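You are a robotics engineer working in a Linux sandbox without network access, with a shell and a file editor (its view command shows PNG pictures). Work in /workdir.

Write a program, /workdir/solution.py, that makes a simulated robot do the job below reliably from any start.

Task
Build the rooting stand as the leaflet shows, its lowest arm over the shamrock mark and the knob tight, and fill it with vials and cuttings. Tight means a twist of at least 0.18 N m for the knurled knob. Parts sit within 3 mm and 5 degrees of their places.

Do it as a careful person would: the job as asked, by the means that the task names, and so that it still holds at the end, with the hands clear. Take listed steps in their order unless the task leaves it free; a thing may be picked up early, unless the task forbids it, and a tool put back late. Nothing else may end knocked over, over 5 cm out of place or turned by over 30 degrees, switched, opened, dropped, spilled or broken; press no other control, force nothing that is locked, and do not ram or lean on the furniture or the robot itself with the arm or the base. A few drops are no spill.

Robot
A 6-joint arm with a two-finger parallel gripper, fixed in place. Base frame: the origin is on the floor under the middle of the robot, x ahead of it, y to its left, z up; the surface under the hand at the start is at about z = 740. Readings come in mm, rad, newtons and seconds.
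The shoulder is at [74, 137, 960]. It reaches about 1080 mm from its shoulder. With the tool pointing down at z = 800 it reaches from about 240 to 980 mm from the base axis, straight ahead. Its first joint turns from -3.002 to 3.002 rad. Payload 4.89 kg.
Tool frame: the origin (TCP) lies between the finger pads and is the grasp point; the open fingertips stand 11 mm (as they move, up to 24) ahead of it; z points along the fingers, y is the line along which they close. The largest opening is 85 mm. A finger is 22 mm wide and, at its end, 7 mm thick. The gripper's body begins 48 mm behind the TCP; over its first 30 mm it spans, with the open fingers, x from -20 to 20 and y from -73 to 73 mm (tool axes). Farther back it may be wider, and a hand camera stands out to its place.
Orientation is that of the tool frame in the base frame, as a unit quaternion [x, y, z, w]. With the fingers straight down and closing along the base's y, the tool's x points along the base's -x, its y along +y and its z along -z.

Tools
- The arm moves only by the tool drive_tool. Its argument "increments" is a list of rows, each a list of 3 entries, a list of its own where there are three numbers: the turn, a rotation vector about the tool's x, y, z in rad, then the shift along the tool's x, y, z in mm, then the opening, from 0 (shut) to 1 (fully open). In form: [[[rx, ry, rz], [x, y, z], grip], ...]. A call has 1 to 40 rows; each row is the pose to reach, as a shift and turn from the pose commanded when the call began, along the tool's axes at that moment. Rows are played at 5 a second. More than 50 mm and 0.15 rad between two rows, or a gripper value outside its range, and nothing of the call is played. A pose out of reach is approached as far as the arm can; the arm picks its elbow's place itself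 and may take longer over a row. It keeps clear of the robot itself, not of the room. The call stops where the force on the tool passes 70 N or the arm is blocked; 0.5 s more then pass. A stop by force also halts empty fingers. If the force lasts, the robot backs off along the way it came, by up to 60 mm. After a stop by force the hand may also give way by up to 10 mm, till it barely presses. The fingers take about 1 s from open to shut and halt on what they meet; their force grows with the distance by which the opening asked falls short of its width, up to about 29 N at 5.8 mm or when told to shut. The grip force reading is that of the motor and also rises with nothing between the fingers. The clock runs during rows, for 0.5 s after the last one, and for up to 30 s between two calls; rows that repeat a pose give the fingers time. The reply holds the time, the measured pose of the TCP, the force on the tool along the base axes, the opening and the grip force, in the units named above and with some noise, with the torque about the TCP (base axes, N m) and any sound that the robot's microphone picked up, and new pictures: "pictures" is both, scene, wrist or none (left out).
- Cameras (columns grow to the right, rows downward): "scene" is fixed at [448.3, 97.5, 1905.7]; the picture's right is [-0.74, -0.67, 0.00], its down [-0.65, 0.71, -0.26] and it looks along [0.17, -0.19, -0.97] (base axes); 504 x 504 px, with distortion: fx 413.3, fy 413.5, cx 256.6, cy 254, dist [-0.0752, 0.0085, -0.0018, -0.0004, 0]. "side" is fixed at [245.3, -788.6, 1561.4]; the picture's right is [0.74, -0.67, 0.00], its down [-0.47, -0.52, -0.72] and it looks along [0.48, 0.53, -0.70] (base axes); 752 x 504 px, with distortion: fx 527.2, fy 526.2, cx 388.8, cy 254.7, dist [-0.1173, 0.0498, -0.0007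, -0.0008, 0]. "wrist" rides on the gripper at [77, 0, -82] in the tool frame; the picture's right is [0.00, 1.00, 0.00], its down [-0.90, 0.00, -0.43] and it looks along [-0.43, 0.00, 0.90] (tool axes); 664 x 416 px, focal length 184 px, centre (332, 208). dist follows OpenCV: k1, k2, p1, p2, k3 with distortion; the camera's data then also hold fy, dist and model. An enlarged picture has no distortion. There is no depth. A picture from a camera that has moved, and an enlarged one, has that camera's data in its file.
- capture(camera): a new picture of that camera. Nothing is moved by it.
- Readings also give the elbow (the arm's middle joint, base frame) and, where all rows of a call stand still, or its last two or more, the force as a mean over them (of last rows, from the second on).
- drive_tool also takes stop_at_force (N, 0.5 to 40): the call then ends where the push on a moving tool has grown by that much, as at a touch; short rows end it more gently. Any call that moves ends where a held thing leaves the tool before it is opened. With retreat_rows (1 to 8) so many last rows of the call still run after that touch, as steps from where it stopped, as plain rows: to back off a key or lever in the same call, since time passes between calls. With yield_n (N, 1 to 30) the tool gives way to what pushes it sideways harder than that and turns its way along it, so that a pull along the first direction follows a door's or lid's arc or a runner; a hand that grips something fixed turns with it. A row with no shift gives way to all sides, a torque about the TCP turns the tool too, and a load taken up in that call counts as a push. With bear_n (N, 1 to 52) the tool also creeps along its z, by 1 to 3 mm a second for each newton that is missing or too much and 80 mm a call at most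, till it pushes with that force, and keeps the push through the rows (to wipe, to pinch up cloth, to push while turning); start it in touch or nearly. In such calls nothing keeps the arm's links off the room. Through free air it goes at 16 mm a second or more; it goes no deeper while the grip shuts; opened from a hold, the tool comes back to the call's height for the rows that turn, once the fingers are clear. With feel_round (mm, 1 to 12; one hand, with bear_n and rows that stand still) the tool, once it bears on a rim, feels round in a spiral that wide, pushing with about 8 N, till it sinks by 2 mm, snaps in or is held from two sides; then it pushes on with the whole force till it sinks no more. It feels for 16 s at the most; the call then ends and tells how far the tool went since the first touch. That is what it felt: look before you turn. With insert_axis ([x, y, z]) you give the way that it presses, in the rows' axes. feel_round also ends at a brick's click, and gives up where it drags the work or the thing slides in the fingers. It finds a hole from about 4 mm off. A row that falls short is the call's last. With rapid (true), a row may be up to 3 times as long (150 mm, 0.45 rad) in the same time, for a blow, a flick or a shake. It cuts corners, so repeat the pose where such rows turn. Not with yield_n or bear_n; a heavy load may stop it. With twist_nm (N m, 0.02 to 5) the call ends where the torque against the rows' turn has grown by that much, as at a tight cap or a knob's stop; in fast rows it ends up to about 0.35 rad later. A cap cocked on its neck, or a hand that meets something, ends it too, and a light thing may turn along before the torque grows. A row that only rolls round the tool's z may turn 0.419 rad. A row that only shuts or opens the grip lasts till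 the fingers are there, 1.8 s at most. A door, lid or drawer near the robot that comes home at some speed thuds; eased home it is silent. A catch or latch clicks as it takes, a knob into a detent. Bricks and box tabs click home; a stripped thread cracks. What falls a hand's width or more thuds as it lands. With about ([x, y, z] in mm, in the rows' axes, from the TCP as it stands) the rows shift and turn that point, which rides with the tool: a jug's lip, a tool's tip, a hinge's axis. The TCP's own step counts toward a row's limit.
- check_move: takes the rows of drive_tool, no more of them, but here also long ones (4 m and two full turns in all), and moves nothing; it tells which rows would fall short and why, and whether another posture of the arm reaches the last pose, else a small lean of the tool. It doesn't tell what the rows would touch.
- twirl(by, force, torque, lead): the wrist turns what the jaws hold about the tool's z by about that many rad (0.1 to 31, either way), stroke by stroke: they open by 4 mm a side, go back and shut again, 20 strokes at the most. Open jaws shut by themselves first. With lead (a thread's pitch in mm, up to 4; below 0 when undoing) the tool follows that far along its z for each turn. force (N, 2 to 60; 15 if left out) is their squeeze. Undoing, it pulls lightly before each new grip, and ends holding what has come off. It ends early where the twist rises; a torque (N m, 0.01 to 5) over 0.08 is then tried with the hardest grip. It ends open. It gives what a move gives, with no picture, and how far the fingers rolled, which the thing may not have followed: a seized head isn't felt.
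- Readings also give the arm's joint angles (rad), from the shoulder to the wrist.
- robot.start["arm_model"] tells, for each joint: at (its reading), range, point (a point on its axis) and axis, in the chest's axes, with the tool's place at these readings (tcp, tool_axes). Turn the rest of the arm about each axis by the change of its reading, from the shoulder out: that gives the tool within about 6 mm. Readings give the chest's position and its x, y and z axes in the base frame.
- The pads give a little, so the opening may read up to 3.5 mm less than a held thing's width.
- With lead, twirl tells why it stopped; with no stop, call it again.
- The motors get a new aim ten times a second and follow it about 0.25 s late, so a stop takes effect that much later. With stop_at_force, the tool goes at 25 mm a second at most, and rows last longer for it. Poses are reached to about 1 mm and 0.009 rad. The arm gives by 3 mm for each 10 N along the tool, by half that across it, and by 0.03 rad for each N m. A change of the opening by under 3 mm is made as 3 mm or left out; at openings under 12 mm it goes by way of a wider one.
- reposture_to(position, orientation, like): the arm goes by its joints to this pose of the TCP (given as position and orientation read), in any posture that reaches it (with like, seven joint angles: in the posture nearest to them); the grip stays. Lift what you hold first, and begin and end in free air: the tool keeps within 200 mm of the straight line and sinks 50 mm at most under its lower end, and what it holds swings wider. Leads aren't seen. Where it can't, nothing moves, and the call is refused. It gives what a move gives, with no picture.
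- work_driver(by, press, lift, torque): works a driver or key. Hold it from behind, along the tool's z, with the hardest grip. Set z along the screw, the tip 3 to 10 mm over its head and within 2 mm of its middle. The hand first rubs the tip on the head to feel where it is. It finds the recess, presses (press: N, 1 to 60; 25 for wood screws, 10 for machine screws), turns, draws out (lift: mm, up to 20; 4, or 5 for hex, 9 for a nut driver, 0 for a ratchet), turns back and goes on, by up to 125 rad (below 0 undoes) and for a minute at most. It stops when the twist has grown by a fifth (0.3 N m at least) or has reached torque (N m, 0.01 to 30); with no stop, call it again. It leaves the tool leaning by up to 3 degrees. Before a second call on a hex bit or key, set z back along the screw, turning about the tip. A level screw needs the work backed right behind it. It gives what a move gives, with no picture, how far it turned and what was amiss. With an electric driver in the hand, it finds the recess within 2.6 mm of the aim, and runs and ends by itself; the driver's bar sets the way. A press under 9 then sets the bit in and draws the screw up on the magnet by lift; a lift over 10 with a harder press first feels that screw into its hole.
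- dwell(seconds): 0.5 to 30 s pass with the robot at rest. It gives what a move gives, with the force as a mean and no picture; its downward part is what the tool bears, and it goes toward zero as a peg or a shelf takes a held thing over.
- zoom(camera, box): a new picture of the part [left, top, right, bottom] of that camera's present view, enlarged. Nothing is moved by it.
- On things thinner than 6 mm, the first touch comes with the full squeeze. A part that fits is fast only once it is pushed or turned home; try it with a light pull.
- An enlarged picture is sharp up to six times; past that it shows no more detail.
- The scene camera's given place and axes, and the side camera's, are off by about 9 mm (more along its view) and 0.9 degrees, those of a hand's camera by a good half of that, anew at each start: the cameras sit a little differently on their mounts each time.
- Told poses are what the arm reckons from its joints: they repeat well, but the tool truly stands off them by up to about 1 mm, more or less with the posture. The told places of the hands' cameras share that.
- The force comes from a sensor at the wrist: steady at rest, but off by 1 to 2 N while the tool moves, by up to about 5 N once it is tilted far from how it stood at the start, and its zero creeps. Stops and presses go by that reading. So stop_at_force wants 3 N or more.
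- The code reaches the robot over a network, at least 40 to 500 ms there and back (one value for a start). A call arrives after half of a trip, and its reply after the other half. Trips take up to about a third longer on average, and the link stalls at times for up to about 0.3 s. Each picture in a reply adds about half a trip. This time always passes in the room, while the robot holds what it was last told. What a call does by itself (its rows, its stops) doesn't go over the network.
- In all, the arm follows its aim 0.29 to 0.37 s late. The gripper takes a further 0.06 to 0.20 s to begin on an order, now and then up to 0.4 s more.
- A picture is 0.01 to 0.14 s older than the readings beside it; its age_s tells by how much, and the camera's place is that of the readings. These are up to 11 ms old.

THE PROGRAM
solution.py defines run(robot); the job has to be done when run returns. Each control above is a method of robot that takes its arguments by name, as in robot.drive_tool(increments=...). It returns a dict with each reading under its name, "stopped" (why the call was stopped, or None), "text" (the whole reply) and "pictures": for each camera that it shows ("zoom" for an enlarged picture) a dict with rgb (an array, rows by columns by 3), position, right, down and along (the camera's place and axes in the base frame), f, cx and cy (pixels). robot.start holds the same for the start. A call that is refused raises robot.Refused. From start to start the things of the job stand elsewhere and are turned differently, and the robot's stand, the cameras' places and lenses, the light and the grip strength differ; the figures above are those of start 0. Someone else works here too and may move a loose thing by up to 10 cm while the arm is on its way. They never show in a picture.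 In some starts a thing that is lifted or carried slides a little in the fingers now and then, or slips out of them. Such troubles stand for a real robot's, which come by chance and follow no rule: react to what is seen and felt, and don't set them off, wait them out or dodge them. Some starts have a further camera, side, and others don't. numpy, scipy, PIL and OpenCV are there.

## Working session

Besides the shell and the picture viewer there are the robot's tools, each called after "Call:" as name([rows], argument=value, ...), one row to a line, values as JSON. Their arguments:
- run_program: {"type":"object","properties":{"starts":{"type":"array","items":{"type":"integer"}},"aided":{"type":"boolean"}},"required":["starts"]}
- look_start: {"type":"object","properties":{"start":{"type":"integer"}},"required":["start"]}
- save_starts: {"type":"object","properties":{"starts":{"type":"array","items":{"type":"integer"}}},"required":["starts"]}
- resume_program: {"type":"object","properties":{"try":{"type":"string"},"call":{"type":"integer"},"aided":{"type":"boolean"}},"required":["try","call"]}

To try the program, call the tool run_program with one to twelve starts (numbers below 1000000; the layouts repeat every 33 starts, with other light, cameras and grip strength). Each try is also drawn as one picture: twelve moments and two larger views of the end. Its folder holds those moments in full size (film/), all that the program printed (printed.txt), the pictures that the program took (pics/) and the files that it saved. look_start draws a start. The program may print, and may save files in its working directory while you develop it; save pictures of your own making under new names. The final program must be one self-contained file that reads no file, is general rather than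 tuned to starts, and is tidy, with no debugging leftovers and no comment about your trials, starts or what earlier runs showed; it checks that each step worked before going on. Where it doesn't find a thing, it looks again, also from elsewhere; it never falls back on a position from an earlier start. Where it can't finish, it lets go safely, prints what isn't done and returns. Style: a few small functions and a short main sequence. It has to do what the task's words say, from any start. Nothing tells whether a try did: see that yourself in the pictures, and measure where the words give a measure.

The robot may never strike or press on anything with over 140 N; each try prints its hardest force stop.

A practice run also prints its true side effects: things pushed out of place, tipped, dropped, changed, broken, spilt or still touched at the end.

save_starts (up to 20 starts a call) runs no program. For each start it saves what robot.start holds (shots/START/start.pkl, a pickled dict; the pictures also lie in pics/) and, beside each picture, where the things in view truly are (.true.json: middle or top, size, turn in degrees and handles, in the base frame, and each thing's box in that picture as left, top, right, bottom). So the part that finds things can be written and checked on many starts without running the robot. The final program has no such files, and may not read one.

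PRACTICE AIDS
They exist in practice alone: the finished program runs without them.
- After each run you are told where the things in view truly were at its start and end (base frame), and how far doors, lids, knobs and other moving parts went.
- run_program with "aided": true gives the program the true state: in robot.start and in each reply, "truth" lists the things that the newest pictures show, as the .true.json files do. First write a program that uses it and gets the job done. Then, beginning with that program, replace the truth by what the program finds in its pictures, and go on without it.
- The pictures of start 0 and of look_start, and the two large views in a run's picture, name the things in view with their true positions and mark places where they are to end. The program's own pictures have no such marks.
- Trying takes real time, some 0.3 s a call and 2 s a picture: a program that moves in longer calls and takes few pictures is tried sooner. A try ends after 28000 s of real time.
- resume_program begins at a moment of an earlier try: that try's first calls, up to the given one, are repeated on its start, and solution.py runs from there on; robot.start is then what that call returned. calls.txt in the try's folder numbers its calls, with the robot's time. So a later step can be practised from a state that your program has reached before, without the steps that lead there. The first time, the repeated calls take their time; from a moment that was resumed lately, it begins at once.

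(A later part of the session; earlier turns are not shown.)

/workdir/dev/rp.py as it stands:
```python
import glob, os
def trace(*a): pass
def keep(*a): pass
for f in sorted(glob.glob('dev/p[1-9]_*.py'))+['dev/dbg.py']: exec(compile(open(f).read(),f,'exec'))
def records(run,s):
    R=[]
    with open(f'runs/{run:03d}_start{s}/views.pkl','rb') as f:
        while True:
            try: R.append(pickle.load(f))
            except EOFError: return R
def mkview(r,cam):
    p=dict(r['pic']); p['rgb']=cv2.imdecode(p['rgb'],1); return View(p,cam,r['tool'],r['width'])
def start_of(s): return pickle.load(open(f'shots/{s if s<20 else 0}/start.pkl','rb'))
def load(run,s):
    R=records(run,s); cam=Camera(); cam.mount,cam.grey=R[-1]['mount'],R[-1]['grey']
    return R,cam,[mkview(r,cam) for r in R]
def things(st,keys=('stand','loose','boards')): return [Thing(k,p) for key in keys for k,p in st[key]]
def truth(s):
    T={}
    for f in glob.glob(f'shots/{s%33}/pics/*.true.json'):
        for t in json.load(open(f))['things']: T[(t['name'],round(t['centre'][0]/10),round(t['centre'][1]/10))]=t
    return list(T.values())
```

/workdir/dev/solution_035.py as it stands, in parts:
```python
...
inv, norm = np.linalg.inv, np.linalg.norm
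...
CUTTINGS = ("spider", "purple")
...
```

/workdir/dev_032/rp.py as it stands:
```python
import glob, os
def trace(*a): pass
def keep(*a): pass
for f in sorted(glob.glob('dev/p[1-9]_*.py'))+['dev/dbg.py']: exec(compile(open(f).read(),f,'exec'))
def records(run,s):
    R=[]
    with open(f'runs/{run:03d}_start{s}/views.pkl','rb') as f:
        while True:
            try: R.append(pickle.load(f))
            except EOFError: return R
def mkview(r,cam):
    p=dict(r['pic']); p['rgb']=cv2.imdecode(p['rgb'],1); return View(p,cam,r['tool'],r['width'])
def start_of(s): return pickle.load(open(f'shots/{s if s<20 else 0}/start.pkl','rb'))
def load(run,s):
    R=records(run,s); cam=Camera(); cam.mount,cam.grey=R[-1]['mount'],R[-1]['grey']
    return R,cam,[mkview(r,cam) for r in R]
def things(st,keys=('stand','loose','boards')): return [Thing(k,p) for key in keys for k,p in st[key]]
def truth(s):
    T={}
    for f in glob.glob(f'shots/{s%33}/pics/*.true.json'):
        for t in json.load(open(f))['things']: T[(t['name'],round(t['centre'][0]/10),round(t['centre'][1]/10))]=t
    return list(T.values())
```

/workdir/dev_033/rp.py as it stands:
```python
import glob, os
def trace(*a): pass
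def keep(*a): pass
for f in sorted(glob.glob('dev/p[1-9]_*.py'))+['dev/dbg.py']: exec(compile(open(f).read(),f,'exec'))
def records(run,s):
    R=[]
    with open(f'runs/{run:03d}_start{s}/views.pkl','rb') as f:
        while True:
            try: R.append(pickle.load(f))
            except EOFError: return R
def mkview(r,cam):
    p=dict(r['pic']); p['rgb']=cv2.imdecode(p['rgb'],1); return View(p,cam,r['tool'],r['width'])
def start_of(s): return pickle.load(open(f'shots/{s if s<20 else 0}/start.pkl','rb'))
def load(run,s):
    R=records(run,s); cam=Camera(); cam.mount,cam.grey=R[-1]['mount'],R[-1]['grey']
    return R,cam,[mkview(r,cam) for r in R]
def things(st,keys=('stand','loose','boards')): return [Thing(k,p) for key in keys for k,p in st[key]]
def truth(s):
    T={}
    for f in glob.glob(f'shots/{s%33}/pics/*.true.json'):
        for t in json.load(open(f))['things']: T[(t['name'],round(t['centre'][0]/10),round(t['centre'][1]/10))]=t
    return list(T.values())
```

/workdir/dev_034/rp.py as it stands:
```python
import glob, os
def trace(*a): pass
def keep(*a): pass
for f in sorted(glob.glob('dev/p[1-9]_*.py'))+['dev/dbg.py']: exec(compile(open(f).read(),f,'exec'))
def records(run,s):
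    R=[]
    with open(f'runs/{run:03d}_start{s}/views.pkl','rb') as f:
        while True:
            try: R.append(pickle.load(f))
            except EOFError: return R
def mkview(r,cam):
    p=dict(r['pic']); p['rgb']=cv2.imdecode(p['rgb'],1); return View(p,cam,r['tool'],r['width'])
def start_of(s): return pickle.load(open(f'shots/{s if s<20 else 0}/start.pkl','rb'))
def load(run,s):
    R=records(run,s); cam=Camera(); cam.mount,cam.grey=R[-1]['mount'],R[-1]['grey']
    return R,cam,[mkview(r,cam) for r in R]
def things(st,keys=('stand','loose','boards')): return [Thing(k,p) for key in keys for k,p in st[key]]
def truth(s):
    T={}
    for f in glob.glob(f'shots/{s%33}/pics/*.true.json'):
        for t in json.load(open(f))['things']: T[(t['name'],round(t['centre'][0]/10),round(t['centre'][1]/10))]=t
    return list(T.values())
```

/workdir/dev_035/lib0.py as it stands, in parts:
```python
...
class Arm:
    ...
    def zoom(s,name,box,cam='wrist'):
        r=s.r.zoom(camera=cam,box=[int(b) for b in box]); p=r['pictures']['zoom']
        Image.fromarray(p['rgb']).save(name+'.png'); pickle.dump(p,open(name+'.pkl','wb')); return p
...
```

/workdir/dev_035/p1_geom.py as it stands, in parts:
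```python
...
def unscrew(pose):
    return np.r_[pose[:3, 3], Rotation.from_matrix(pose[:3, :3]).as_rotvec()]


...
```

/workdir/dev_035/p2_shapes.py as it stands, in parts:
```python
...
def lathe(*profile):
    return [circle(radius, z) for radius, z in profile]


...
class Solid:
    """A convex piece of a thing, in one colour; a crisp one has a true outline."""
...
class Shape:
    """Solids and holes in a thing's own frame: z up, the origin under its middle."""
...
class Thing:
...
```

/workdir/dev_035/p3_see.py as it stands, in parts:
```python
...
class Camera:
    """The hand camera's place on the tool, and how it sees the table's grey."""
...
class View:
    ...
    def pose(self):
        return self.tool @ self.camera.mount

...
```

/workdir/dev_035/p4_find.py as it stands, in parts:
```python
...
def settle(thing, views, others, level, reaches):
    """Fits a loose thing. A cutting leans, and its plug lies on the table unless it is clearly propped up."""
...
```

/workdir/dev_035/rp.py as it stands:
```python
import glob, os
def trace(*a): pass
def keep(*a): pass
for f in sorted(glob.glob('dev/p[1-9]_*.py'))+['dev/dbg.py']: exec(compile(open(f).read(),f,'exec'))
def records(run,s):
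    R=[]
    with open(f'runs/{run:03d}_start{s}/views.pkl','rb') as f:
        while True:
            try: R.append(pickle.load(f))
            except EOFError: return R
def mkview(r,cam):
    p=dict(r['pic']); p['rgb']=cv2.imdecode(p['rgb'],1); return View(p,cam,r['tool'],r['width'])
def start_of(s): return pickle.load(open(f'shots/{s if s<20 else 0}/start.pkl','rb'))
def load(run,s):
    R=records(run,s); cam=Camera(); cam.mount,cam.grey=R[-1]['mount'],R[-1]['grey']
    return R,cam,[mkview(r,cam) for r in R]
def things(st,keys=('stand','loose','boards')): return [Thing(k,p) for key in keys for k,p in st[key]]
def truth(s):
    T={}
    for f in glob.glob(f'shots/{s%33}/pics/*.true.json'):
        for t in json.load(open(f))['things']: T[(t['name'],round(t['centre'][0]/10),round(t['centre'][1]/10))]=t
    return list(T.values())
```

Call:
resume_program(try="035_start35", call=475)

```text
start 35: the program ran to its end; ended at 1246 s after 0 calls; force stops 0; side effects: none; picture: runs/036_start35/film.png
truly, at the start (base frame, mm): marble foot middle [428.0, 19.0, 838.0], turned 81.0 degrees; foot collar middle [459.0, 217.0, 746.0], turned 21.0 degrees; long sleeve middle [778.0, 168.0, 760.0], turned 93.0 degrees; oak arm middle [547.0, 422.0, 746.0], turned -91.0 degrees; spacer ring middle [694.0, 108.0, 748.0], turned 58.0 degrees; oak arm middle [612.0, 450.0, 746.0], turned -87.0 degrees; spacer ring middle [640.0, 193.0, 748.0], turned 4.0 degrees; oak arm middle [447.0, 370.0, 746.0], turned 113.0 degrees; spacer ring middle [808.0, 444.0, 748.0], turned -91.0 degrees; oak arm middle [723.0, 329.0, 746.0], turned 64.0 degrees; top washer middle [639.0, 143.0, 744.0], turned 178.0 degrees; blue vial middle [737.0, -439.0, 776.0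], turned -9.0 degrees; spider plantlet middle [864.0, -446.0, 753.0], turned 113.0 degrees; blue vial middle [441.0, -397.0, 776.0], turned 66.0 degrees; purple cutting middle [533.0, 70.0, 753.0], turned 41.0 degrees; blue vial middle [734.0, -60.0, 776.0], turned 130.0 degrees
truly, at the end (base frame, mm): marble foot middle [428.0, 19.0, 838.0], turned 81.0 degrees; foot collar middle [428.0, 19.0, 772.0], turned -44.0 degrees; long sleeve middle [427.0, 19.0, 798.0], turned 119.0 degrees; oak arm middle [434.0, 56.0, 852.0], turned 80.0 degrees; spacer ring middle [427.0, 19.0, 894.0], turned 78.0 degrees; oak arm middle [465.0, 13.0, 824.0], turned -9.0 degrees; spacer ring middle [427.0, 19.0, 866.0], turned -3.0 degrees; oak arm middle [421.0, -18.0, 908.0], turned -101.0 degrees; spacer ring middle [427.0, 19.0, 838.0], turned -78.0 degrees; oak arm middle [390.0, 25.0, 880.0], turned 170.0 degrees; top washer middle [428.0, 19.0, 918.0], turned 161.0 degrees; blue vial middle [501.0, 7.0, 806.0], turned -142.0 degrees; spider plantlet middle [864.0, -446.0, 753.0], turned 113.0 degrees; blue vial middle [440.0, 93.0, 834.0], turned 77.0 degrees; purple cutting middle [533.0, 70.0, 753.0], turned 41.0 degrees; blue vial middle [354.0, 31.0, 862.0], turned 50.0 degrees
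40.1 0.1 15, -0.04, -0.06]
width: 40.1
finger_force: 0.1
joint angles: [-0.742, 1.185, 0.0, 0.744, 2.066, 1.246, -1.176]
elbow: [355.0, -260.9, 1120.0]
joints allow a turn about the tool's z of: [4.189, -1.745]
chest position: [0.0, -0.1, 960.0]
chest axes: [[1.0, 0.0, 0.0], [0.0, 1.0, 0.0], [0.0, 0.0, 1.0]]
```

```bash
cd /workdir && cat > solution.py <<'EOF'
def run(robot):
    r = robot.drive_tool(increments=[[[0, 0, 0], [0, 0, 0], 24.7 / 85]] * 3)
    print(r["width"], r["finger_force"], r["stopped"], r["force"], r.get("sound"))
    robot.zoom(camera="wrist", box=[272, 110, 392, 185])
    robot.zoom(camera="wrist", box=[232, 100, 432, 225])
EOF
```

```text
(no output)
```

Call:
resume_program(try="035_start35", call=475)

```text
start 35: the program ran to its end; ended at 1249 s after 3 calls; force stops 0; side effects: rs cutting0 broken; rs cutting0 is still touched; picture: runs/037_start35/film.png
truly, at the start (base frame, mm): marble foot middle [428.0, 19.0, 838.0], turned 81.0 degrees; foot collar middle [459.0, 217.0, 746.0], turned 21.0 degrees; long sleeve middle [778.0, 168.0, 760.0], turned 93.0 degrees; oak arm middle [547.0, 422.0, 746.0], turned -91.0 degrees; spacer ring middle [694.0, 108.0, 748.0], turned 58.0 degrees; oak arm middle [612.0, 450.0, 746.0], turned -87.0 degrees; spacer ring middle [640.0, 193.0, 748.0], turned 4.0 degrees; oak arm middle [447.0, 370.0, 746.0], turned 113.0 degrees; spacer ring middle [808.0, 444.0, 748.0], turned -91.0 degrees; oak arm middle [723.0, 329.0, 746.0], turned 64.0 degrees; top washer middle [639.0, 143.0, 744.0], turned 178.0 degrees; blue vial middle [737.0, -439.0, 776.0], turned -9.0 degrees; spider plantlet middle [864.0, -446.0, 753.0], turned 113.0 degrees; blue vial middle [441.0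, -397.0, 776.0], turned 66.0 degrees; purple cutting middle [533.0, 70.0, 753.0], turned 41.0 degrees; blue vial middle [734.0, -60.0, 776.0], turned 130.0 degrees
truly, at the end (base frame, mm): marble foot middle [428.0, 19.0, 838.0], turned 81.0 degrees; foot collar middle [428.0, 19.0, 772.0], turned -44.0 degrees; long sleeve middle [427.0, 19.0, 798.0], turned 119.0 degrees; oak arm middle [434.0, 56.0, 852.0], turned 80.0 degrees; spacer ring middle [427.0, 19.0, 894.0], turned 78.0 degrees; oak arm middle [465.0, 13.0, 824.0], turned -9.0 degrees; spacer ring middle [427.0, 19.0, 866.0], turned -3.0 degrees; oak arm middle [421.0, -18.0, 908.0], turned -101.0 degrees; spacer ring middle [427.0, 19.0, 838.0], turned -78.0 degrees; oak arm middle [390.0, 25.0, 880.0], turned 170.0 degrees; top washer middle [428.0, 19.0, 918.0], turned 161.0 degrees; blue vial middle [501.0, 7.0, 806.0], turned -142.0 degrees; spider plantlet middle [863.0, -446.0, 753.0], turned 110.0 degrees; blue vial middle [440.0, 93.0, 834.0], turned 77.0 degrees; purple cutting middle [533.0, 70.0, 753.0], turned 41.0 degrees; blue vial middle [354.0, 31.0, 862.0], turned 50.0 degrees
24.5 0.1 stopped in row 3: the held thing left the tool; the commanded pose is now the measured one [-1.1, 0.8, 0.2] None
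```

```bash
cd /workdir && cat > solution.py <<'EOF'
import numpy as np
def run(robot):
    for w in (34.3, 31.1, 27.9, 24.7):
        r = robot.drive_tool(increments=[[[0, 0, 0], [0, 0, 0], w / 85]] * 3)
        d = [robot.dwell(seconds=0.5) for _ in range(3)]
        print(w, r["width"], r["finger_force"], r["stopped"], r["force"], [(x["width"], x["finger_force"]) for x in d])
    robot.zoom(camera="wrist", box=[262, 105, 402, 193])
EOF
ls runs/037_start35/pics
```

```text
531_zoom.json
531_zoom.png
532_zoom.json
532_zoom.png
```

Call:
resume_program(try="035_start35", call=475)

```text
start 35: the program ran to its end; ended at 1268 s after 17 calls; force stops 0; side effects: rs cutting0 is still touched; picture: runs/038_start35/film.png
truly, at the start (base frame, mm): marble foot middle [428.0, 19.0, 838.0], turned 81.0 degrees; foot collar middle [459.0, 217.0, 746.0], turned 21.0 degrees; long sleeve middle [778.0, 168.0, 760.0], turned 93.0 degrees; oak arm middle [547.0, 422.0, 746.0], turned -91.0 degrees; spacer ring middle [694.0, 108.0, 748.0], turned 58.0 degrees; oak arm middle [612.0, 450.0, 746.0], turned -87.0 degrees; spacer ring middle [640.0, 193.0, 748.0], turned 4.0 degrees; oak arm middle [447.0, 370.0, 746.0], turned 113.0 degrees; spacer ring middle [808.0, 444.0, 748.0], turned -91.0 degrees; oak arm middle [723.0, 329.0, 746.0], turned 64.0 degrees; top washer middle [639.0, 143.0, 744.0], turned 178.0 degrees; blue vial middle [737.0, -439.0, 776.0], turned -9.0 degrees; spider plantlet middle [864.0, -446.0, 753.0], turned 113.0 degrees; blue vial middle [441.0, -397.0, 776.0], turned 66.0 degrees; purple cutting middle [533.0, 70.0, 753.0], turned 41.0 degrees; blue vial middle [734.0, -60.0, 776.0], turned 130.0 degrees
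truly, at the end (base frame, mm): marble foot middle [428.0, 19.0, 838.0], turned 81.0 degrees; foot collar middle [428.0, 19.0, 772.0], turned -44.0 degrees; long sleeve middle [427.0, 19.0, 798.0], turned 119.0 degrees; oak arm middle [434.0, 56.0, 852.0], turned 80.0 degrees; spacer ring middle [427.0, 19.0, 894.0], turned 78.0 degrees; oak arm middle [465.0, 13.0, 824.0], turned -9.0 degrees; spacer ring middle [427.0, 19.0, 866.0], turned -3.0 degrees; oak arm middle [421.0, -18.0, 908.0], turned -101.0 degrees; spacer ring middle [427.0, 19.0, 838.0], turned -78.0 degrees; oak arm middle [390.0, 25.0, 880.0], turned 170.0 degrees; top washer middle [428.0, 19.0, 918.0], turned 161.0 degrees; blue vial middle [501.0, 7.0, 806.0], turned -142.0 degrees; spider plantlet middle [863.0, -446.0, 753.0], turned 110.0 degrees; blue vial middle [440.0, 93.0, 834.0], turned 77.0 degrees; purple cutting middle [533.0, 70.0, 753.0], turned 41.0 degrees; blue vial middle [354.0, 31.0, 862.0], turned 50.0 degrees
34.3 34.0 0.1 None [-0.7, 0.5, 0.3] [(34.0, 0.0), (34.0, 0.0), (34.0, 0.0)]
31.1 31.3 0.2 None [-0.7, 0.5, 0.4] [(31.3, 0.1), (31.3, 0.0), (31.3, 0.0)]
27.9 27.9 0.1 None [-0.7, 0.2, 0.2] [(27.9, 0.1), (27.9, 0.1), (27.9, 0.1)]
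24.7 25.2 0.2 stopped in row 3: the held thing left the tool; the commanded pose is now the measured one [-0.6, 0.3, 0.4] [(25.2, 0.3), (25.2, 0.6), (25.2, 0.2)]
```

```bash
cd /workdir && python3 -c "
import cv2,glob,numpy as np
a=[cv2.imread(f) for f in ['runs/037_start35/pics/531_zoom.png','runs/037_start35/pics/532_zoom.png']+glob.glob('runs/038_start35/pics/*zoom.png')]
cv2.imwrite('pics/a.png',np.hstack(a))"
```

```text
(no output)
```

View /workdir/pics/a.png

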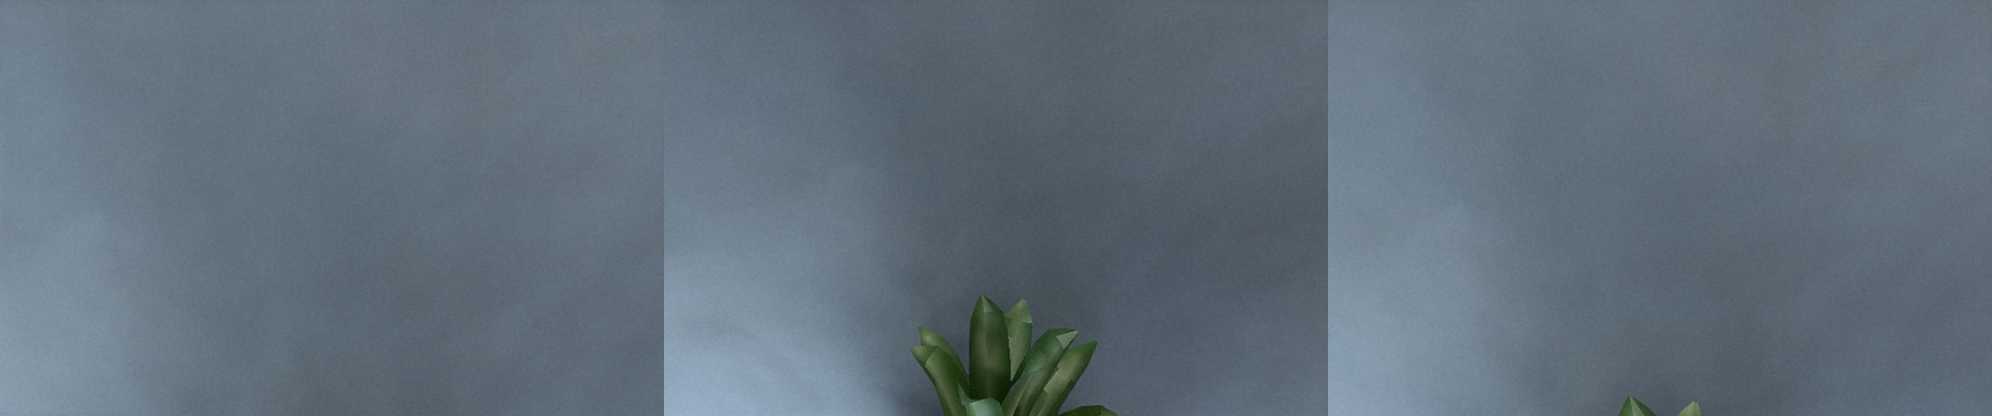

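```bash
cd /workdir && cat > solution.py <<'EOF'
from collections import Counter
def run(robot):
    def go(*ws):
        return robot.drive_tool(increments=[[[0, 0, 0], [0, 0, 0], w / 85] for w in ws])["width"]
    for name, stages in (("direct3", [(24.7,) * 3]), ("direct1", [(24.7,)]), ("staged3", [(27.9,) * 3, (24.7,) * 3]),
                         ("staged1", [(27.9,), (24.7,)]), ("rows", [(36, 36, 32, 32, 28, 28, 24.7, 24.7)]), ("small", [(27.9,) * 3, (26.1,) * 3]), ("tiny", [(27.9,) * 3, (26.7,) * 3])):
        out = []
        for _ in range(50 if name[0] == "d" or name[:2] == "st" else 15):
            go(40, 40, 40)
            out.append(tuple(go(*s) for s in stages))
        print(name, sorted(Counter(out).items()))
EOF
```

```text
(no output)
```

Call:
resume_program(try="035_start35", call=1)

```text
start 35: the program ran to its end; ended at 1118 s after 620 calls; force stops 0; side effects: none; picture: runs/039_start35/film.png
truly, at the start (base frame, mm): marble foot middle [428.0, 19.0, 838.0], turned 81.0 degrees; foot collar middle [459.0, 217.0, 746.0], turned 21.0 degrees; long sleeve middle [778.0, 168.0, 760.0], turned 93.0 degrees; oak arm middle [547.0, 422.0, 746.0], turned -91.0 degrees; spacer ring middle [694.0, 108.0, 748.0], turned 58.0 degrees; oak arm middle [612.0, 450.0, 746.0], turned -87.0 degrees; spacer ring middle [640.0, 193.0, 748.0], turned 4.0 degrees; oak arm middle [447.0, 370.0, 746.0], turned 113.0 degrees; spacer ring middle [808.0, 444.0, 748.0], turned -91.0 degrees; oak arm middle [723.0, 329.0, 746.0], turned 64.0 degrees; top washer middle [639.0, 143.0, 744.0], turned 178.0 degrees; blue vial middle [737.0, -439.0, 776.0], turned -9.0 degrees; spider plantlet middle [864.0, -446.0, 753.0], turned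 113.0 degrees; blue vial middle [441.0, -397.0, 776.0], turned 66.0 degrees; purple cutting middle [533.0, 70.0, 753.0], turned 41.0 degrees; blue vial middle [734.0, -60.0, 776.0], turned 130.0 degrees
truly, at the end (base frame, mm): marble foot middle [428.0, 19.0, 838.0], turned 81.0 degrees; foot collar middle [459.0, 217.0, 746.0], turned 21.0 degrees; long sleeve middle [778.0, 168.0, 760.0], turned 93.0 degrees; oak arm middle [547.0, 422.0, 746.0], turned -91.0 degrees; spacer ring middle [694.0, 108.0, 748.0], turned 58.0 degrees; oak arm middle [612.0, 450.0, 746.0], turned -87.0 degrees; spacer ring middle [640.0, 193.0, 748.0], turned 4.0 degrees; oak arm middle [447.0, 370.0, 746.0], turned 113.0 degrees; spacer ring middle [808.0, 444.0, 748.0], turned -91.0 degrees; oak arm middle [723.0, 329.0, 746.0], turned 64.0 degrees; top washer middle [639.0, 143.0, 744.0], turned 178.0 degrees; blue vial middle [737.0, -439.0, 776.0], turned -9.0 degrees; spider plantlet middle [864.0, -446.0, 753.0], turned 113.0 degrees; blue vial middle [441.0, -397.0, 776.0], turned 66.0 degrees; purple cutting middle [533.0, 70.0, 753.0], turned 41.0 degrees; blue vial middle [734.0, -60.0, 776.0], turned 130.0 degrees
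direct3 [((24.5,), 50)]
direct1 [((24.5,), 50)]
staged3 [((27.5, 24.8), 3), ((27.9, 24.8), 17), ((27.9, 25.2), 15), ((28.6, 24.5), 9), ((28.6, 25.2), 6)]
staged1 [((27.5, 24.5), 17), ((27.5, 24.8), 13), ((28.6, 24.5), 17), ((28.6, 25.2), 3)]
rows [((24.5,), 7), ((24.8,), 1), ((25.2,), 7)]
small [((28.6, 25.2), 14), ((28.6, 25.5), 1)]
tiny [((28.6, 28.6), 15)]
```

```bash
cd /workdir && cat > solution.py <<'EOF'
import numpy as np
def run(robot):
    rng = np.random.default_rng(1); at = np.zeros(3)
    def go(w, d=(0, 0, 0)):
        return robot.drive_tool(increments=[[[0, 0, 0], list(map(float, d)), w / 85]] * 3)
    for k in range(24):
        ws = [go(w)["width"] for w in (31.7, 28.2)]
        r = go(24.7)
        f = np.mean([robot.dwell(seconds=0.5)["finger_force"] for _ in range(5)])
        print(at.round(1), ws, r["width"], round(f, 1), "!" if r["stopped"] else "")
        go(40)
        new = rng.uniform(-1, 1, 3) * (1, 1.5, 0.3); go(40, new - at); at = new
EOF
```

```text
(no output)
```

Call:
resume_program(try="035_start35", call=475)

```text
start 35: the program ran to its end; ended at 1595 s after 240 calls; force stops 0; side effects: none; picture: runs/040_start35/film.png
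truly, at the start (base frame, mm): marble foot middle [428.0, 19.0, 838.0], turned 81.0 degrees; foot collar middle [459.0, 217.0, 746.0], turned 21.0 degrees; long sleeve middle [778.0, 168.0, 760.0], turned 93.0 degrees; oak arm middle [547.0, 422.0, 746.0], turned -91.0 degrees; spacer ring middle [694.0, 108.0, 748.0], turned 58.0 degrees; oak arm middle [612.0, 450.0, 746.0], turned -87.0 degrees; spacer ring middle [640.0, 193.0, 748.0], turned 4.0 degrees; oak arm middle [447.0, 370.0, 746.0], turned 113.0 degrees; spacer ring middle [808.0, 444.0, 748.0], turned -91.0 degrees; oak arm middle [723.0, 329.0, 746.0], turned 64.0 degrees; top washer middle [639.0, 143.0, 744.0], turned 178.0 degrees; blue vial middle [737.0, -439.0, 776.0], turned -9.0 degrees; spider plantlet middle [864.0, -446.0, 753.0], turned 113.0 degrees; blue vial middle [441.0, -397.0, 776.0], turned 66.0 degrees; purple cutting middle [533.0, 70.0, 753.0], turned 41.0 degrees; blue vial middle [734.0, -60.0, 776.0], turned 130.0 degrees
truly, at the end (base frame, mm): marble foot middle [428.0, 19.0, 838.0], turned 81.0 degrees; foot collar middle [428.0, 19.0, 772.0], turned -44.0 degrees; long sleeve middle [427.0, 19.0, 798.0], turned 119.0 degrees; oak arm middle [434.0, 56.0, 852.0], turned 80.0 degrees; spacer ring middle [427.0, 19.0, 894.0], turned 78.0 degrees; oak arm middle [465.0, 13.0, 824.0], turned -9.0 degrees; spacer ring middle [427.0, 19.0, 866.0], turned -3.0 degrees; oak arm middle [421.0, -18.0, 908.0], turned -101.0 degrees; spacer ring middle [427.0, 19.0, 838.0], turned -78.0 degrees; oak arm middle [390.0, 25.0, 880.0], turned 170.0 degrees; top washer middle [428.0, 19.0, 918.0], turned 161.0 degrees; blue vial middle [501.0, 7.0, 806.0], turned -142.0 degrees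; spider plantlet middle [860.0, -447.0, 753.0], turned 108.0 degrees; blue vial middle [440.0, 93.0, 834.0], turned 77.0 degrees; purple cutting middle [533.0, 70.0, 753.0], turned 41.0 degrees; blue vial middle [354.0, 31.0, 862.0], turned 50.0 degrees
[0. 0. 0.] [32.0, 27.9] 24.8 0.6 !
[ 0.   1.4 -0.2] [32.0, 27.9] 25.2 0.9 
[ 0.9 -0.6 -0. ] [32.0, 27.9] 25.2 0.7 
[ 0.7 -0.3  0. ] [32.0, 27.9] 25.2 0.4 
[-0.9  0.8  0. ] [31.3, 28.6] 24.8 0.7 
[-0.3  0.9 -0.1] [31.6, 28.6] 24.8 0.8 
[-0.1 -1.1 -0.1] [31.6, 28.9] 24.8 0.7 
[-0.6 -0.7  0.2] [31.6, 27.5] 25.2 0.6 !
[-0.4 -0.   0.3] [32.0, 27.9] 25.2 0.7 
[0.9 0.7 0. ] [32.3, 28.6] 25.5 0.5 
[-0.4 -1.   0.3] [31.3, 28.6] 24.8 0.6 
[ 0.  -1.2  0.1] [31.6, 28.6] 24.8 0.9 
[0.6 0.3 0.3] [31.6, 28.9] 24.8 0.9 
[-0.9  0.1 -0. ] [32.0, 27.9] 25.2 0.4 
[-0.9  0.4  0.2] [32.0, 27.9] 25.2 0.7 
[ 0.2 -0.7  0.2] [32.0, 27.9] 25.2 0.6 
[0.  0.  0.2] [32.3, 28.6] 25.2 0.4 
[-0.7  1.   0.1] [31.3, 28.6] 24.8 0.6 
[ 0.6 -0.9  0.2] [31.6, 28.6] 24.8 0.8 
[-0.6 -1.3  0.2] [31.6, 28.9] 24.8 0.4 
[ 0.7  1.1 -0. ] [31.6, 28.9] 24.8 0.4 
[-0.5 -1.5  0.1] [32.0, 27.9] 25.2 0.5 
[ 0.4  1.  -0.1] [32.0, 27.9] 25.2 0.1 
[-0.6  0.4  0.2] [32.0, 27.9] 25.2 0.4
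```

```bash
cd /workdir && sed -i 's/ws = \[go(w)\["width"\] for w in (31.7, 28.2)\]/ws = go(40)["width"]/; s/range(24)/range(16)/' solution.py
```

```text
(no output)
```

Call:
resume_program(try="035_start35", call=475)

```text
start 35: the program ran to its end; ended at 1456 s after 144 calls; force stops 0; side effects: none; picture: runs/041_start35/film.png
truly, at the start (base frame, mm): marble foot middle [428.0, 19.0, 838.0], turned 81.0 degrees; foot collar middle [459.0, 217.0, 746.0], turned 21.0 degrees; long sleeve middle [778.0, 168.0, 760.0], turned 93.0 degrees; oak arm middle [547.0, 422.0, 746.0], turned -91.0 degrees; spacer ring middle [694.0, 108.0, 748.0], turned 58.0 degrees; oak arm middle [612.0, 450.0, 746.0], turned -87.0 degrees; spacer ring middle [640.0, 193.0, 748.0], turned 4.0 degrees; oak arm middle [447.0, 370.0, 746.0], turned 113.0 degrees; spacer ring middle [808.0, 444.0, 748.0], turned -91.0 degrees; oak arm middle [723.0, 329.0, 746.0], turned 64.0 degrees; top washer middle [639.0, 143.0, 744.0], turned 178.0 degrees; blue vial middle [737.0, -439.0, 776.0], turned -9.0 degrees; spider plantlet middle [864.0, -446.0, 753.0], turned 113.0 degrees; blue vial middle [441.0, -397.0, 776.0], turned 66.0 degrees; purple cutting middle [533.0, 70.0, 753.0], turned 41.0 degrees; blue vial middle [734.0, -60.0, 776.0], turned 130.0 degrees
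truly, at the end (base frame, mm): marble foot middle [428.0, 19.0, 838.0], turned 81.0 degrees; foot collar middle [428.0, 19.0, 772.0], turned -44.0 degrees; long sleeve middle [427.0, 19.0, 798.0], turned 119.0 degrees; oak arm middle [434.0, 56.0, 852.0], turned 80.0 degrees; spacer ring middle [427.0, 19.0, 894.0], turned 78.0 degrees; oak arm middle [465.0, 13.0, 824.0], turned -9.0 degrees; spacer ring middle [427.0, 19.0, 866.0], turned -3.0 degrees; oak arm middle [421.0, -18.0, 908.0], turned -101.0 degrees; spacer ring middle [427.0, 19.0, 838.0], turned -78.0 degrees; oak arm middle [390.0, 25.0, 880.0], turned 170.0 degrees; top washer middle [428.0, 19.0, 918.0], turned 161.0 degrees; blue vial middle [501.0, 7.0, 806.0], turned -142.0 degrees; spider plantlet middle [861.0, -446.0, 753.0], turned 106.0 degrees; blue vial middle [440.0, 93.0, 834.0], turned 77.0 degrees; purple cutting middle [533.0, 70.0, 753.0], turned 41.0 degrees; blue vial middle [354.0, 31.0, 862.0], turned 50.0 degrees
[0. 0. 0.] 40.1 23.5 1.8 
[ 0.   1.4 -0.2] 40.5 24.8 1.3 
[ 0.9 -0.6 -0. ] 40.5 24.8 0.7 
[ 0.7 -0.3  0. ] 39.4 24.8 0.9 
[-0.9  0.8  0. ] 40.1 24.1 2.1 
[-0.3  0.9 -0.1] 40.8 24.8 0.7 
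[-0.1 -1.1 -0.1] 40.1 28.9 0.7 !
[-0.6 -0.7  0.2] 40.1 25.2 0.1 
[-0.4 -0.   0.3] 40.5 25.5 0.7 
[0.9 0.7 0. ] 40.5 24.8 0.5 
[-0.4 -1.   0.3] 40.8 24.8 0.5 
[ 0.  -1.2  0.1] 39.4 25.2 0.4 
[0.6 0.3 0.3] 40.1 24.8 1.1 !
[-0.9  0.1 -0. ] 40.5 25.2 0.5 
[-0.9  0.4  0.2] 40.5 24.8 0.8 
[ 0.2 -0.7  0.2] 40.5 24.8 0.8
```

```bash
cd /workdir && cp dev/solution_035.py solution.py && cat > dev/t32.py <<'EOF'
import re,glob,sys
for d in sorted(sum([glob.glob(f'runs/{r}_start*') for r in sys.argv[1:]],[])):
    L=open(d+'/trace.txt').read().split('\n'); i=[k for k,l in enumerate(L) if l[5:].startswith('twirl')]
    if not i: continue
    j=max(k for k in range(i[0]) if 'choice knob' in L[k]); z=lambda l: float(re.search(r'\[(.*?)\]',l)[1].split()[2])
    g=next(k for k in range(j,i[0]) if re.search(r'play 3 .* w (3[012]|29)\.',L[k]))
    print(d[5:],'touch-pick %.1f'%(z(L[i[0]-1])-z(L[g])), re.search(r'F \[.*?\]',L[i[0]-1])[0], 'stopped' in L[i[0]-1],end=' | ')
EOF
python3 dev/t32.py 033 034 035 | fold -w 230; echo; awk '$2>838 && $2<876' runs/035_start37/calls.txt
cat > dev/t33.py <<'EOF'
exec(open('dev/rp.py').read())
import re,pickle
out=[]
for d in sorted(glob.glob('runs/03[45]_start*')):
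    L=[l for l in open(d+'/trace.txt').read().split('\n') if 'play' not in l and 'route' not in l and 'pinch' not in l]; R=None
    for j,l in enumerate(L):
        m=re.search(r'choice (\w+) \[([^\]]*)\].*tilt (-?\d+)',l)
        if m and [x[5:9] for x in L[j+1:j+7]]==['view','homi','view','homi','view','load']:
            R=R or records(int(d[5:8]),int(d.split('start')[1])); ns=[int(L[j+k].split()[-1]) for k in (1,3,5)]
            mid=np.array([float(x) for x in m[2].split(',')]); T=things(R[ns[0]]['state']); k=min((i for i,x in enumerate(T) if x.kind==m[1]),key=lambda i:norm(T[i].middle-mid))
            if m[1] not in CUTTINGS and R[ns[2]]['load']: out.append((d[5:],m[1],int(m[3]),k,[R[n] for n in ns]))
pickle.dump(out,open('dev/picks.pkl','wb')); print(len(out))
EOF
python3 dev/t33.py
```

```text
033_start0 touch-pick 194.4 F [-0.6, 0.0, 0.3] True | 033_start1 touch-pick 190.1 F [1.9, 0.1, -0.2] True | 033_start12 touch-pick 190.2 F [-0.8, -1.3, 1.4] True | 033_start13 touch-pick 190.5 F [-1.6, 0.5, -0.1] True | 033_start1
5 touch-pick 193.9 F [-0.3, 0.6, 0.4] True | 033_start18 touch-pick 190.4 F [-0.3, 1.0, 0.9] True | 033_start19 touch-pick 194.3 F [0.5, -0.9, 0.8] True | 033_start2 touch-pick 190.4 F [0.1, -0.2, 0.4] True | 033_start3 touch-pick
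 194.0 F [-0.7, -0.1, -0.3] True | 033_start8 touch-pick 194.1 F [-0.1, 0.0, 0.3] True | 033_start9 touch-pick 189.9 F [0.3, 0.4, -0.2] True | 034_start10 touch-pick 190.4 F [-0.9, -0.6, -0.3] True | 034_start11 touch-pick 194.3 F
 [1.2, 0.2, 0.6] True | 034_start13 touch-pick 189.8 F [-1.7, -3.8, 0.5] True | 034_start14 touch-pick 190.1 F [1.8, 0.3, 1.5] True | 034_start16 touch-pick 194.3 F [1.4, -0.6, 1.6] True | 034_start17 touch-pick 190.2 F [0.0, 1.2,
 1.0] True | 034_start18 touch-pick 190.3 F [-0.7, 0.8, 1.0] True | 034_start5 touch-pick 193.8 F [-0.2, 1.1, -0.8] True | 034_start6 touch-pick 190.2 F [-0.2, 0.3, 0.8] True | 034_start7 touch-pick 189.8 F [0.0, 1.1, 1.0] True | 
034_start8 touch-pick 190.3 F [-0.8, 2.1, 1.0] True | 034_start9 touch-pick 194.4 F [0.5, 0.3, 0.6] True | 035_start33 touch-pick 193.9 F [-0.1, 0.3, 0.2] True | 035_start34 touch-pick 187.1 F [-1.5, 0.7, 0.1] False | 035_start35 
touch-pick 190.3 F [-2.5, 1.2, 1.6] True | 035_start36 touch-pick 190.2 F [-0.2, 1.4, 0.2] True | 035_start37 touch-pick 195.9 F [0.1, 0.3, 0.9] True | 035_start40 touch-pick 192.2 F [-0.7, 2.4, -0.8] True | 035_start45 touch-pick
 194.4 F [-0.3, -0.7, 0.6] True | 035_start46 touch-pick 190.4 F [0.0, 0.1, -0.1] True | 035_start47 touch-pick 190.5 F [0.0, -0.4, 0.0] True | 035_start48 touch-pick 189.9 F [1.4, 0.9, -1.3] True | 035_start51 touch-pick 194.6 F 
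[0.2, -0.3, 1.8] True | 
385 838.8 s drive_tool
386 839.0 s zoom
387 840.8 s drive_tool
388 841.0 s zoom
389 843.4 s drive_tool
390 845.1 s drive_tool
391 846.6 s drive_tool
392 869.3 s twirl
393 873.2 s drive_tool
394 875.0 s drive_tool
373
```

```bash
cd /workdir && cat > solution.py <<'EOF'
def run(robot):
    print(robot.start["position"], robot.start["width"])
    r = robot.drive_tool(increments=[[[0, 0, 0], [0, 0, 0], 22.6 / 85]] * 2, bear_n=8, feel_round=4)
    print(r["position"], r["orientation"], r["force"], r["clock"], r["stopped"], r["text"].split("chest axes")[-1])
    r = robot.twirl(by=6, force=20, torque=0.08, lead=2)
    print(r["position"], r["force"], r["clock"], r["stopped"], r["text"].split("chest axes")[-1])
EOF
cat > dev/t34.py <<'EOF'
exec(open('dev/rp.py').read())
import pickle
np.set_printoptions(precision=2,suppress=True,linewidth=200)
P=pickle.load(open('dev/picks.pkl','rb')); _m=measure; MODE=[0]
def measure(t,v,o,r,coloured=True): return _m(t,v,o,r,coloured and not (MODE[0] and r<=MODE[0]))
SHAPES['knob']=Shape([Solid('green',lathe((15.6,0),(16,14.8),(14,20),(4,23.2)))])
def V(r): cam=Camera(); cam.mount,cam.grey=r['mount'],r['grey']; return mkview(r,cam)
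for kind in sys.argv[1:]:
  for mode in (0,1,2):
    MODE[0]=mode; out=[]
    for name,k,tilt,i,R in [p for p in P if p[1]==kind][:40]:
        T=things(R[1]['state']); t=T[i]; vs=[V(r) for r in R]
        old=Thing(k,t.pose); MODE[0]=0; settle(old,vs[:2],[x for x in T if x is not t],R[1]['state']['level'],(4,2,1)); MODE[0]=mode
        settle(t,vs[:2],T,R[1]['state']['level'],(4,2,1))
        grip=old.pose@inv(R[2]['load'][1]); prior=vs[2].tool@inv(grip)@t.pose
        u=fit(Thing(k,prior),vs[2:],(2,.3,2,.5,.8,.5),(),(3,2,1),held=True)
        out.append(np.r_[(u.middle-Thing(k,prior).middle)@vs[2].tool[:3,:3],np.degrees(unscrew(inv(vs[2].tool)@u.pose@inv(prior)@vs[2].tool)[4]),t.support,u.support])
    out=np.array(out); print(kind,mode,len(out),'median',np.median(out,0),'mad',1.48*np.median(abs(out-np.median(out,0)),0),'max',abs(out).max(0)[:4])
EOF
python3 dev/t34.py knob collar washer spacer sleeve arm vial
```

```text
knob 0 28 median [-0.11 -0.04  0.58  0.01  0.72  0.54] mad [0.28 0.07 0.51 0.02 0.08 0.13] max [0.67 0.26 1.57 0.05]
knob 1 28 median [-0.11 -0.02  0.45  0.04  0.86  0.88] mad [0.32 0.16 0.41 0.03 0.05 0.07] max [0.86 0.3  1.53 0.07]
knob 2 28 median [-0.13 -0.03  0.44  0.04  0.86  0.89] mad [0.32 0.16 0.41 0.03 0.06 0.06] max [0.86 0.35 1.5  0.07]
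collar 0 26 median [ 0.62 -0.07 -0.26  0.    0.7   0.82] mad [0.47 0.32 0.55 0.07 0.02 0.02] max [1.61 0.51 2.79 0.24]
collar 1 26 median [ 0.96 -0.02 -0.59  0.09  0.7   0.79] mad [0.6  0.39 0.63 0.08 0.03 0.02] max [2.31 0.55 2.23 0.22]
collar 2 26 median [ 0.75 -0.03 -0.85  0.11  0.69  0.79] mad [0.67 0.36 0.63 0.08 0.04 0.03] max [2.31 0.47 2.88 0.57]
washer 0 24 median [ 0.32 -0.05 -0.71  0.02  0.78  0.81] mad [0.61 0.23 0.83 0.05 0.02 0.05] max [1.18 0.36 1.71 0.13]
washer 1 24 median [ 0.26  0.   -0.63  0.    0.77  0.84] mad [0.53 0.16 0.86 0.05 0.03 0.04] max [1.19 0.29 2.18 0.11]
washer 2 24 median [ 0.15  0.01 -0.64 -0.    0.77  0.84] mad [0.54 0.2  0.87 0.05 0.03 0.05] max [1.16 0.29 1.75 0.1 ]
spacer 0 40 median [ 0.01 -0.09  0.13  0.07  0.88  0.74] mad [0.21 0.35 0.24 0.09 0.04 0.07] max [0.82 0.53 1.44 0.18]
spacer 1 40 median [ 0.01 -0.13  0.09  0.04  0.91  0.99] mad [0.18 0.46 0.27 0.11 0.05 0.01] max [0.7  0.7  1.33 0.18]
spacer 2 40 median [ 0.01 -0.13  0.09  0.04  0.91  0.99] mad [0.18 0.48 0.26 0.1  0.04 0.01] max [0.62 0.7  1.25 0.18]
sleeve 0 25 median [ 0.04 -0.11 -0.11  0.14  0.9   0.69] mad [0.23 0.17 0.28 0.08 0.04 0.06] max [0.71 0.35 0.57 0.27]
sleeve 1 25 median [ 0.04 -0.14 -0.05  0.12  0.92  0.98] mad [0.25 0.33 0.21 0.13 0.03 0.02] max [1.04 0.55 0.79 0.27]
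sleeve 2 25 median [ 0.06 -0.14 -0.03  0.12  0.93  0.98] mad [0.19 0.34 0.25 0.13 0.03 0.02] max [1.04 0.59 0.79 0.29]
arm 0 40 median [ 0.32 -0.06 -0.13  0.01  0.91  0.9 ] mad [0.43 0.4  0.53 0.08 0.02 0.05] max [3.35 0.73 2.22 0.26]
arm 1 40 median [ 0.35 -0.05 -0.12 -0.    0.92  0.92] mad [0.49 0.41 0.51 0.1  0.02 0.03] max [3.49 0.71 2.03 0.28]
arm 2 40 median [ 0.38 -0.05 -0.11  0.02  0.92  0.92] mad [0.48 0.39 0.51 0.09 0.02 0.04] max [3.49 0.65 2.03 0.27]
vial 0 40 median [-0.03 -0.05  0.05 -0.05  0.8   0.72] mad [0.51 0.2  0.42 0.15 0.05 0.03] max [1.04 0.4  0.86 0.32]
vial 1 40 median [-0.13 -0.05  0.08 -0.08  0.83  0.81] mad [0.51 0.21 0.32 0.16 0.03 0.05] max [1.08 0.45 1.06 0.32]
vial 2 40 median [-0.15 -0.05  0.05 -0.07  0.83  0.8 ] mad [0.47 0.22 0.34 0.2  0.03 0.06] max [1.13 0.45 1.11 0.3 ]
```

Call:
resume_program(try="035_start37", call=391)

```text
start 37: the program ran to its end; ended at 871 s after 2 calls; force stops 0; side effects: none; picture: runs/042_start37/film.png
truly, at the start (base frame, mm): marble foot middle [388.0, 552.0, 838.0], turned -54.0 degrees; foot collar middle [244.0, 609.0, 746.0], turned -2.0 degrees; long sleeve middle [221.0, 766.0, 760.0], turned 163.0 degrees; oak arm middle [113.0, 834.0, 746.0], turned -60.0 degrees; spacer ring middle [205.0, 467.0, 748.0], turned -103.0 degrees; oak arm middle [92.0, 592.0, 746.0], turned 94.0 degrees; spacer ring middle [466.0, 664.0, 748.0], turned 80.0 degrees; oak arm middle [226.0, 890.0, 746.0], turned -63.0 degrees; spacer ring middle [265.0, 723.0, 748.0], turned 48.0 degrees; oak arm middle [343.0, 966.0, 746.0], turned 148.0 degrees; top washer middle [191.0, 702.0, 744.0], turned 83.0 degrees; blue vial middle [305.0, 346.0, 776.0], turned 163.0 degrees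; spider plantlet middle [282.0, 273.0, 757.0], turned 16.0 degrees; blue vial middle [366.0, 357.0, 776.0], turned 135.0 degrees; purple cutting middle [644.0, 362.0, 770.0], turned -135.0 degrees; blue vial middle [773.0, 215.0, 776.0], turned 156.0 degrees
truly, at the end (base frame, mm): marble foot middle [388.0, 553.0, 838.0], turned -54.0 degrees; foot collar middle [388.0, 552.0, 772.0], turned -25.0 degrees; long sleeve middle [388.0, 553.0, 798.0], turned 173.0 degrees; oak arm middle [410.0, 522.0, 852.0], turned -54.0 degrees; spacer ring middle [388.0, 552.0, 838.0], turned -111.0 degrees; oak arm middle [357.0, 531.0, 824.0], turned -144.0 degrees; spacer ring middle [388.0, 552.0, 893.0], turned 75.0 degrees; oak arm middle [418.0, 575.0, 879.0], turned 37.0 degrees; spacer ring middle [388.0, 553.0, 865.0], turned 58.0 degrees; oak arm middle [365.0, 583.0, 906.0], turned 127.0 degrees; top washer middle [387.0, 553.0, 918.0], turned 53.0 degrees; blue vial middle [305.0, 346.0, 776.0], turned 163.0 degrees; spider plantlet middle [282.0, 273.0, 757.0], turned 16.0 degrees; blue vial middle [366.0, 357.0, 776.0], turned 135.0 degrees; purple cutting middle [644.0, 362.0, 770.0], turned -135.0 degrees; blue vial middle [773.0, 215.0, 776.0], turned 156.0 degrees
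[385.9, 555.5, 966.7] 31.7
[387.1, 553.3, 960.7] [0.867, -0.498, 0.002, 0.004] [-0.5, 0.9, 0.9] 850.8 stopped in row 2: it sank and bears again, or is held from two sides; the commanded pose is now the measured one : [[1.0, 0.0, 0.0], [0.0, 1.0, 0.0], [0.0, 0.0, 1.0]]
stopped in row 2: it sank and bears again, or is held from two sides; the commanded pose is now the measured one
[387.1, 552.8, 959.4] [-0.2, 0.2, 0.5] 871.0 None : [[1.0, 0.0, 0.0], [0.0, 1.0, 0.0], [0.0, 0.0, 1.0]]
fingers rolled: 6.004
strokes: 3
```

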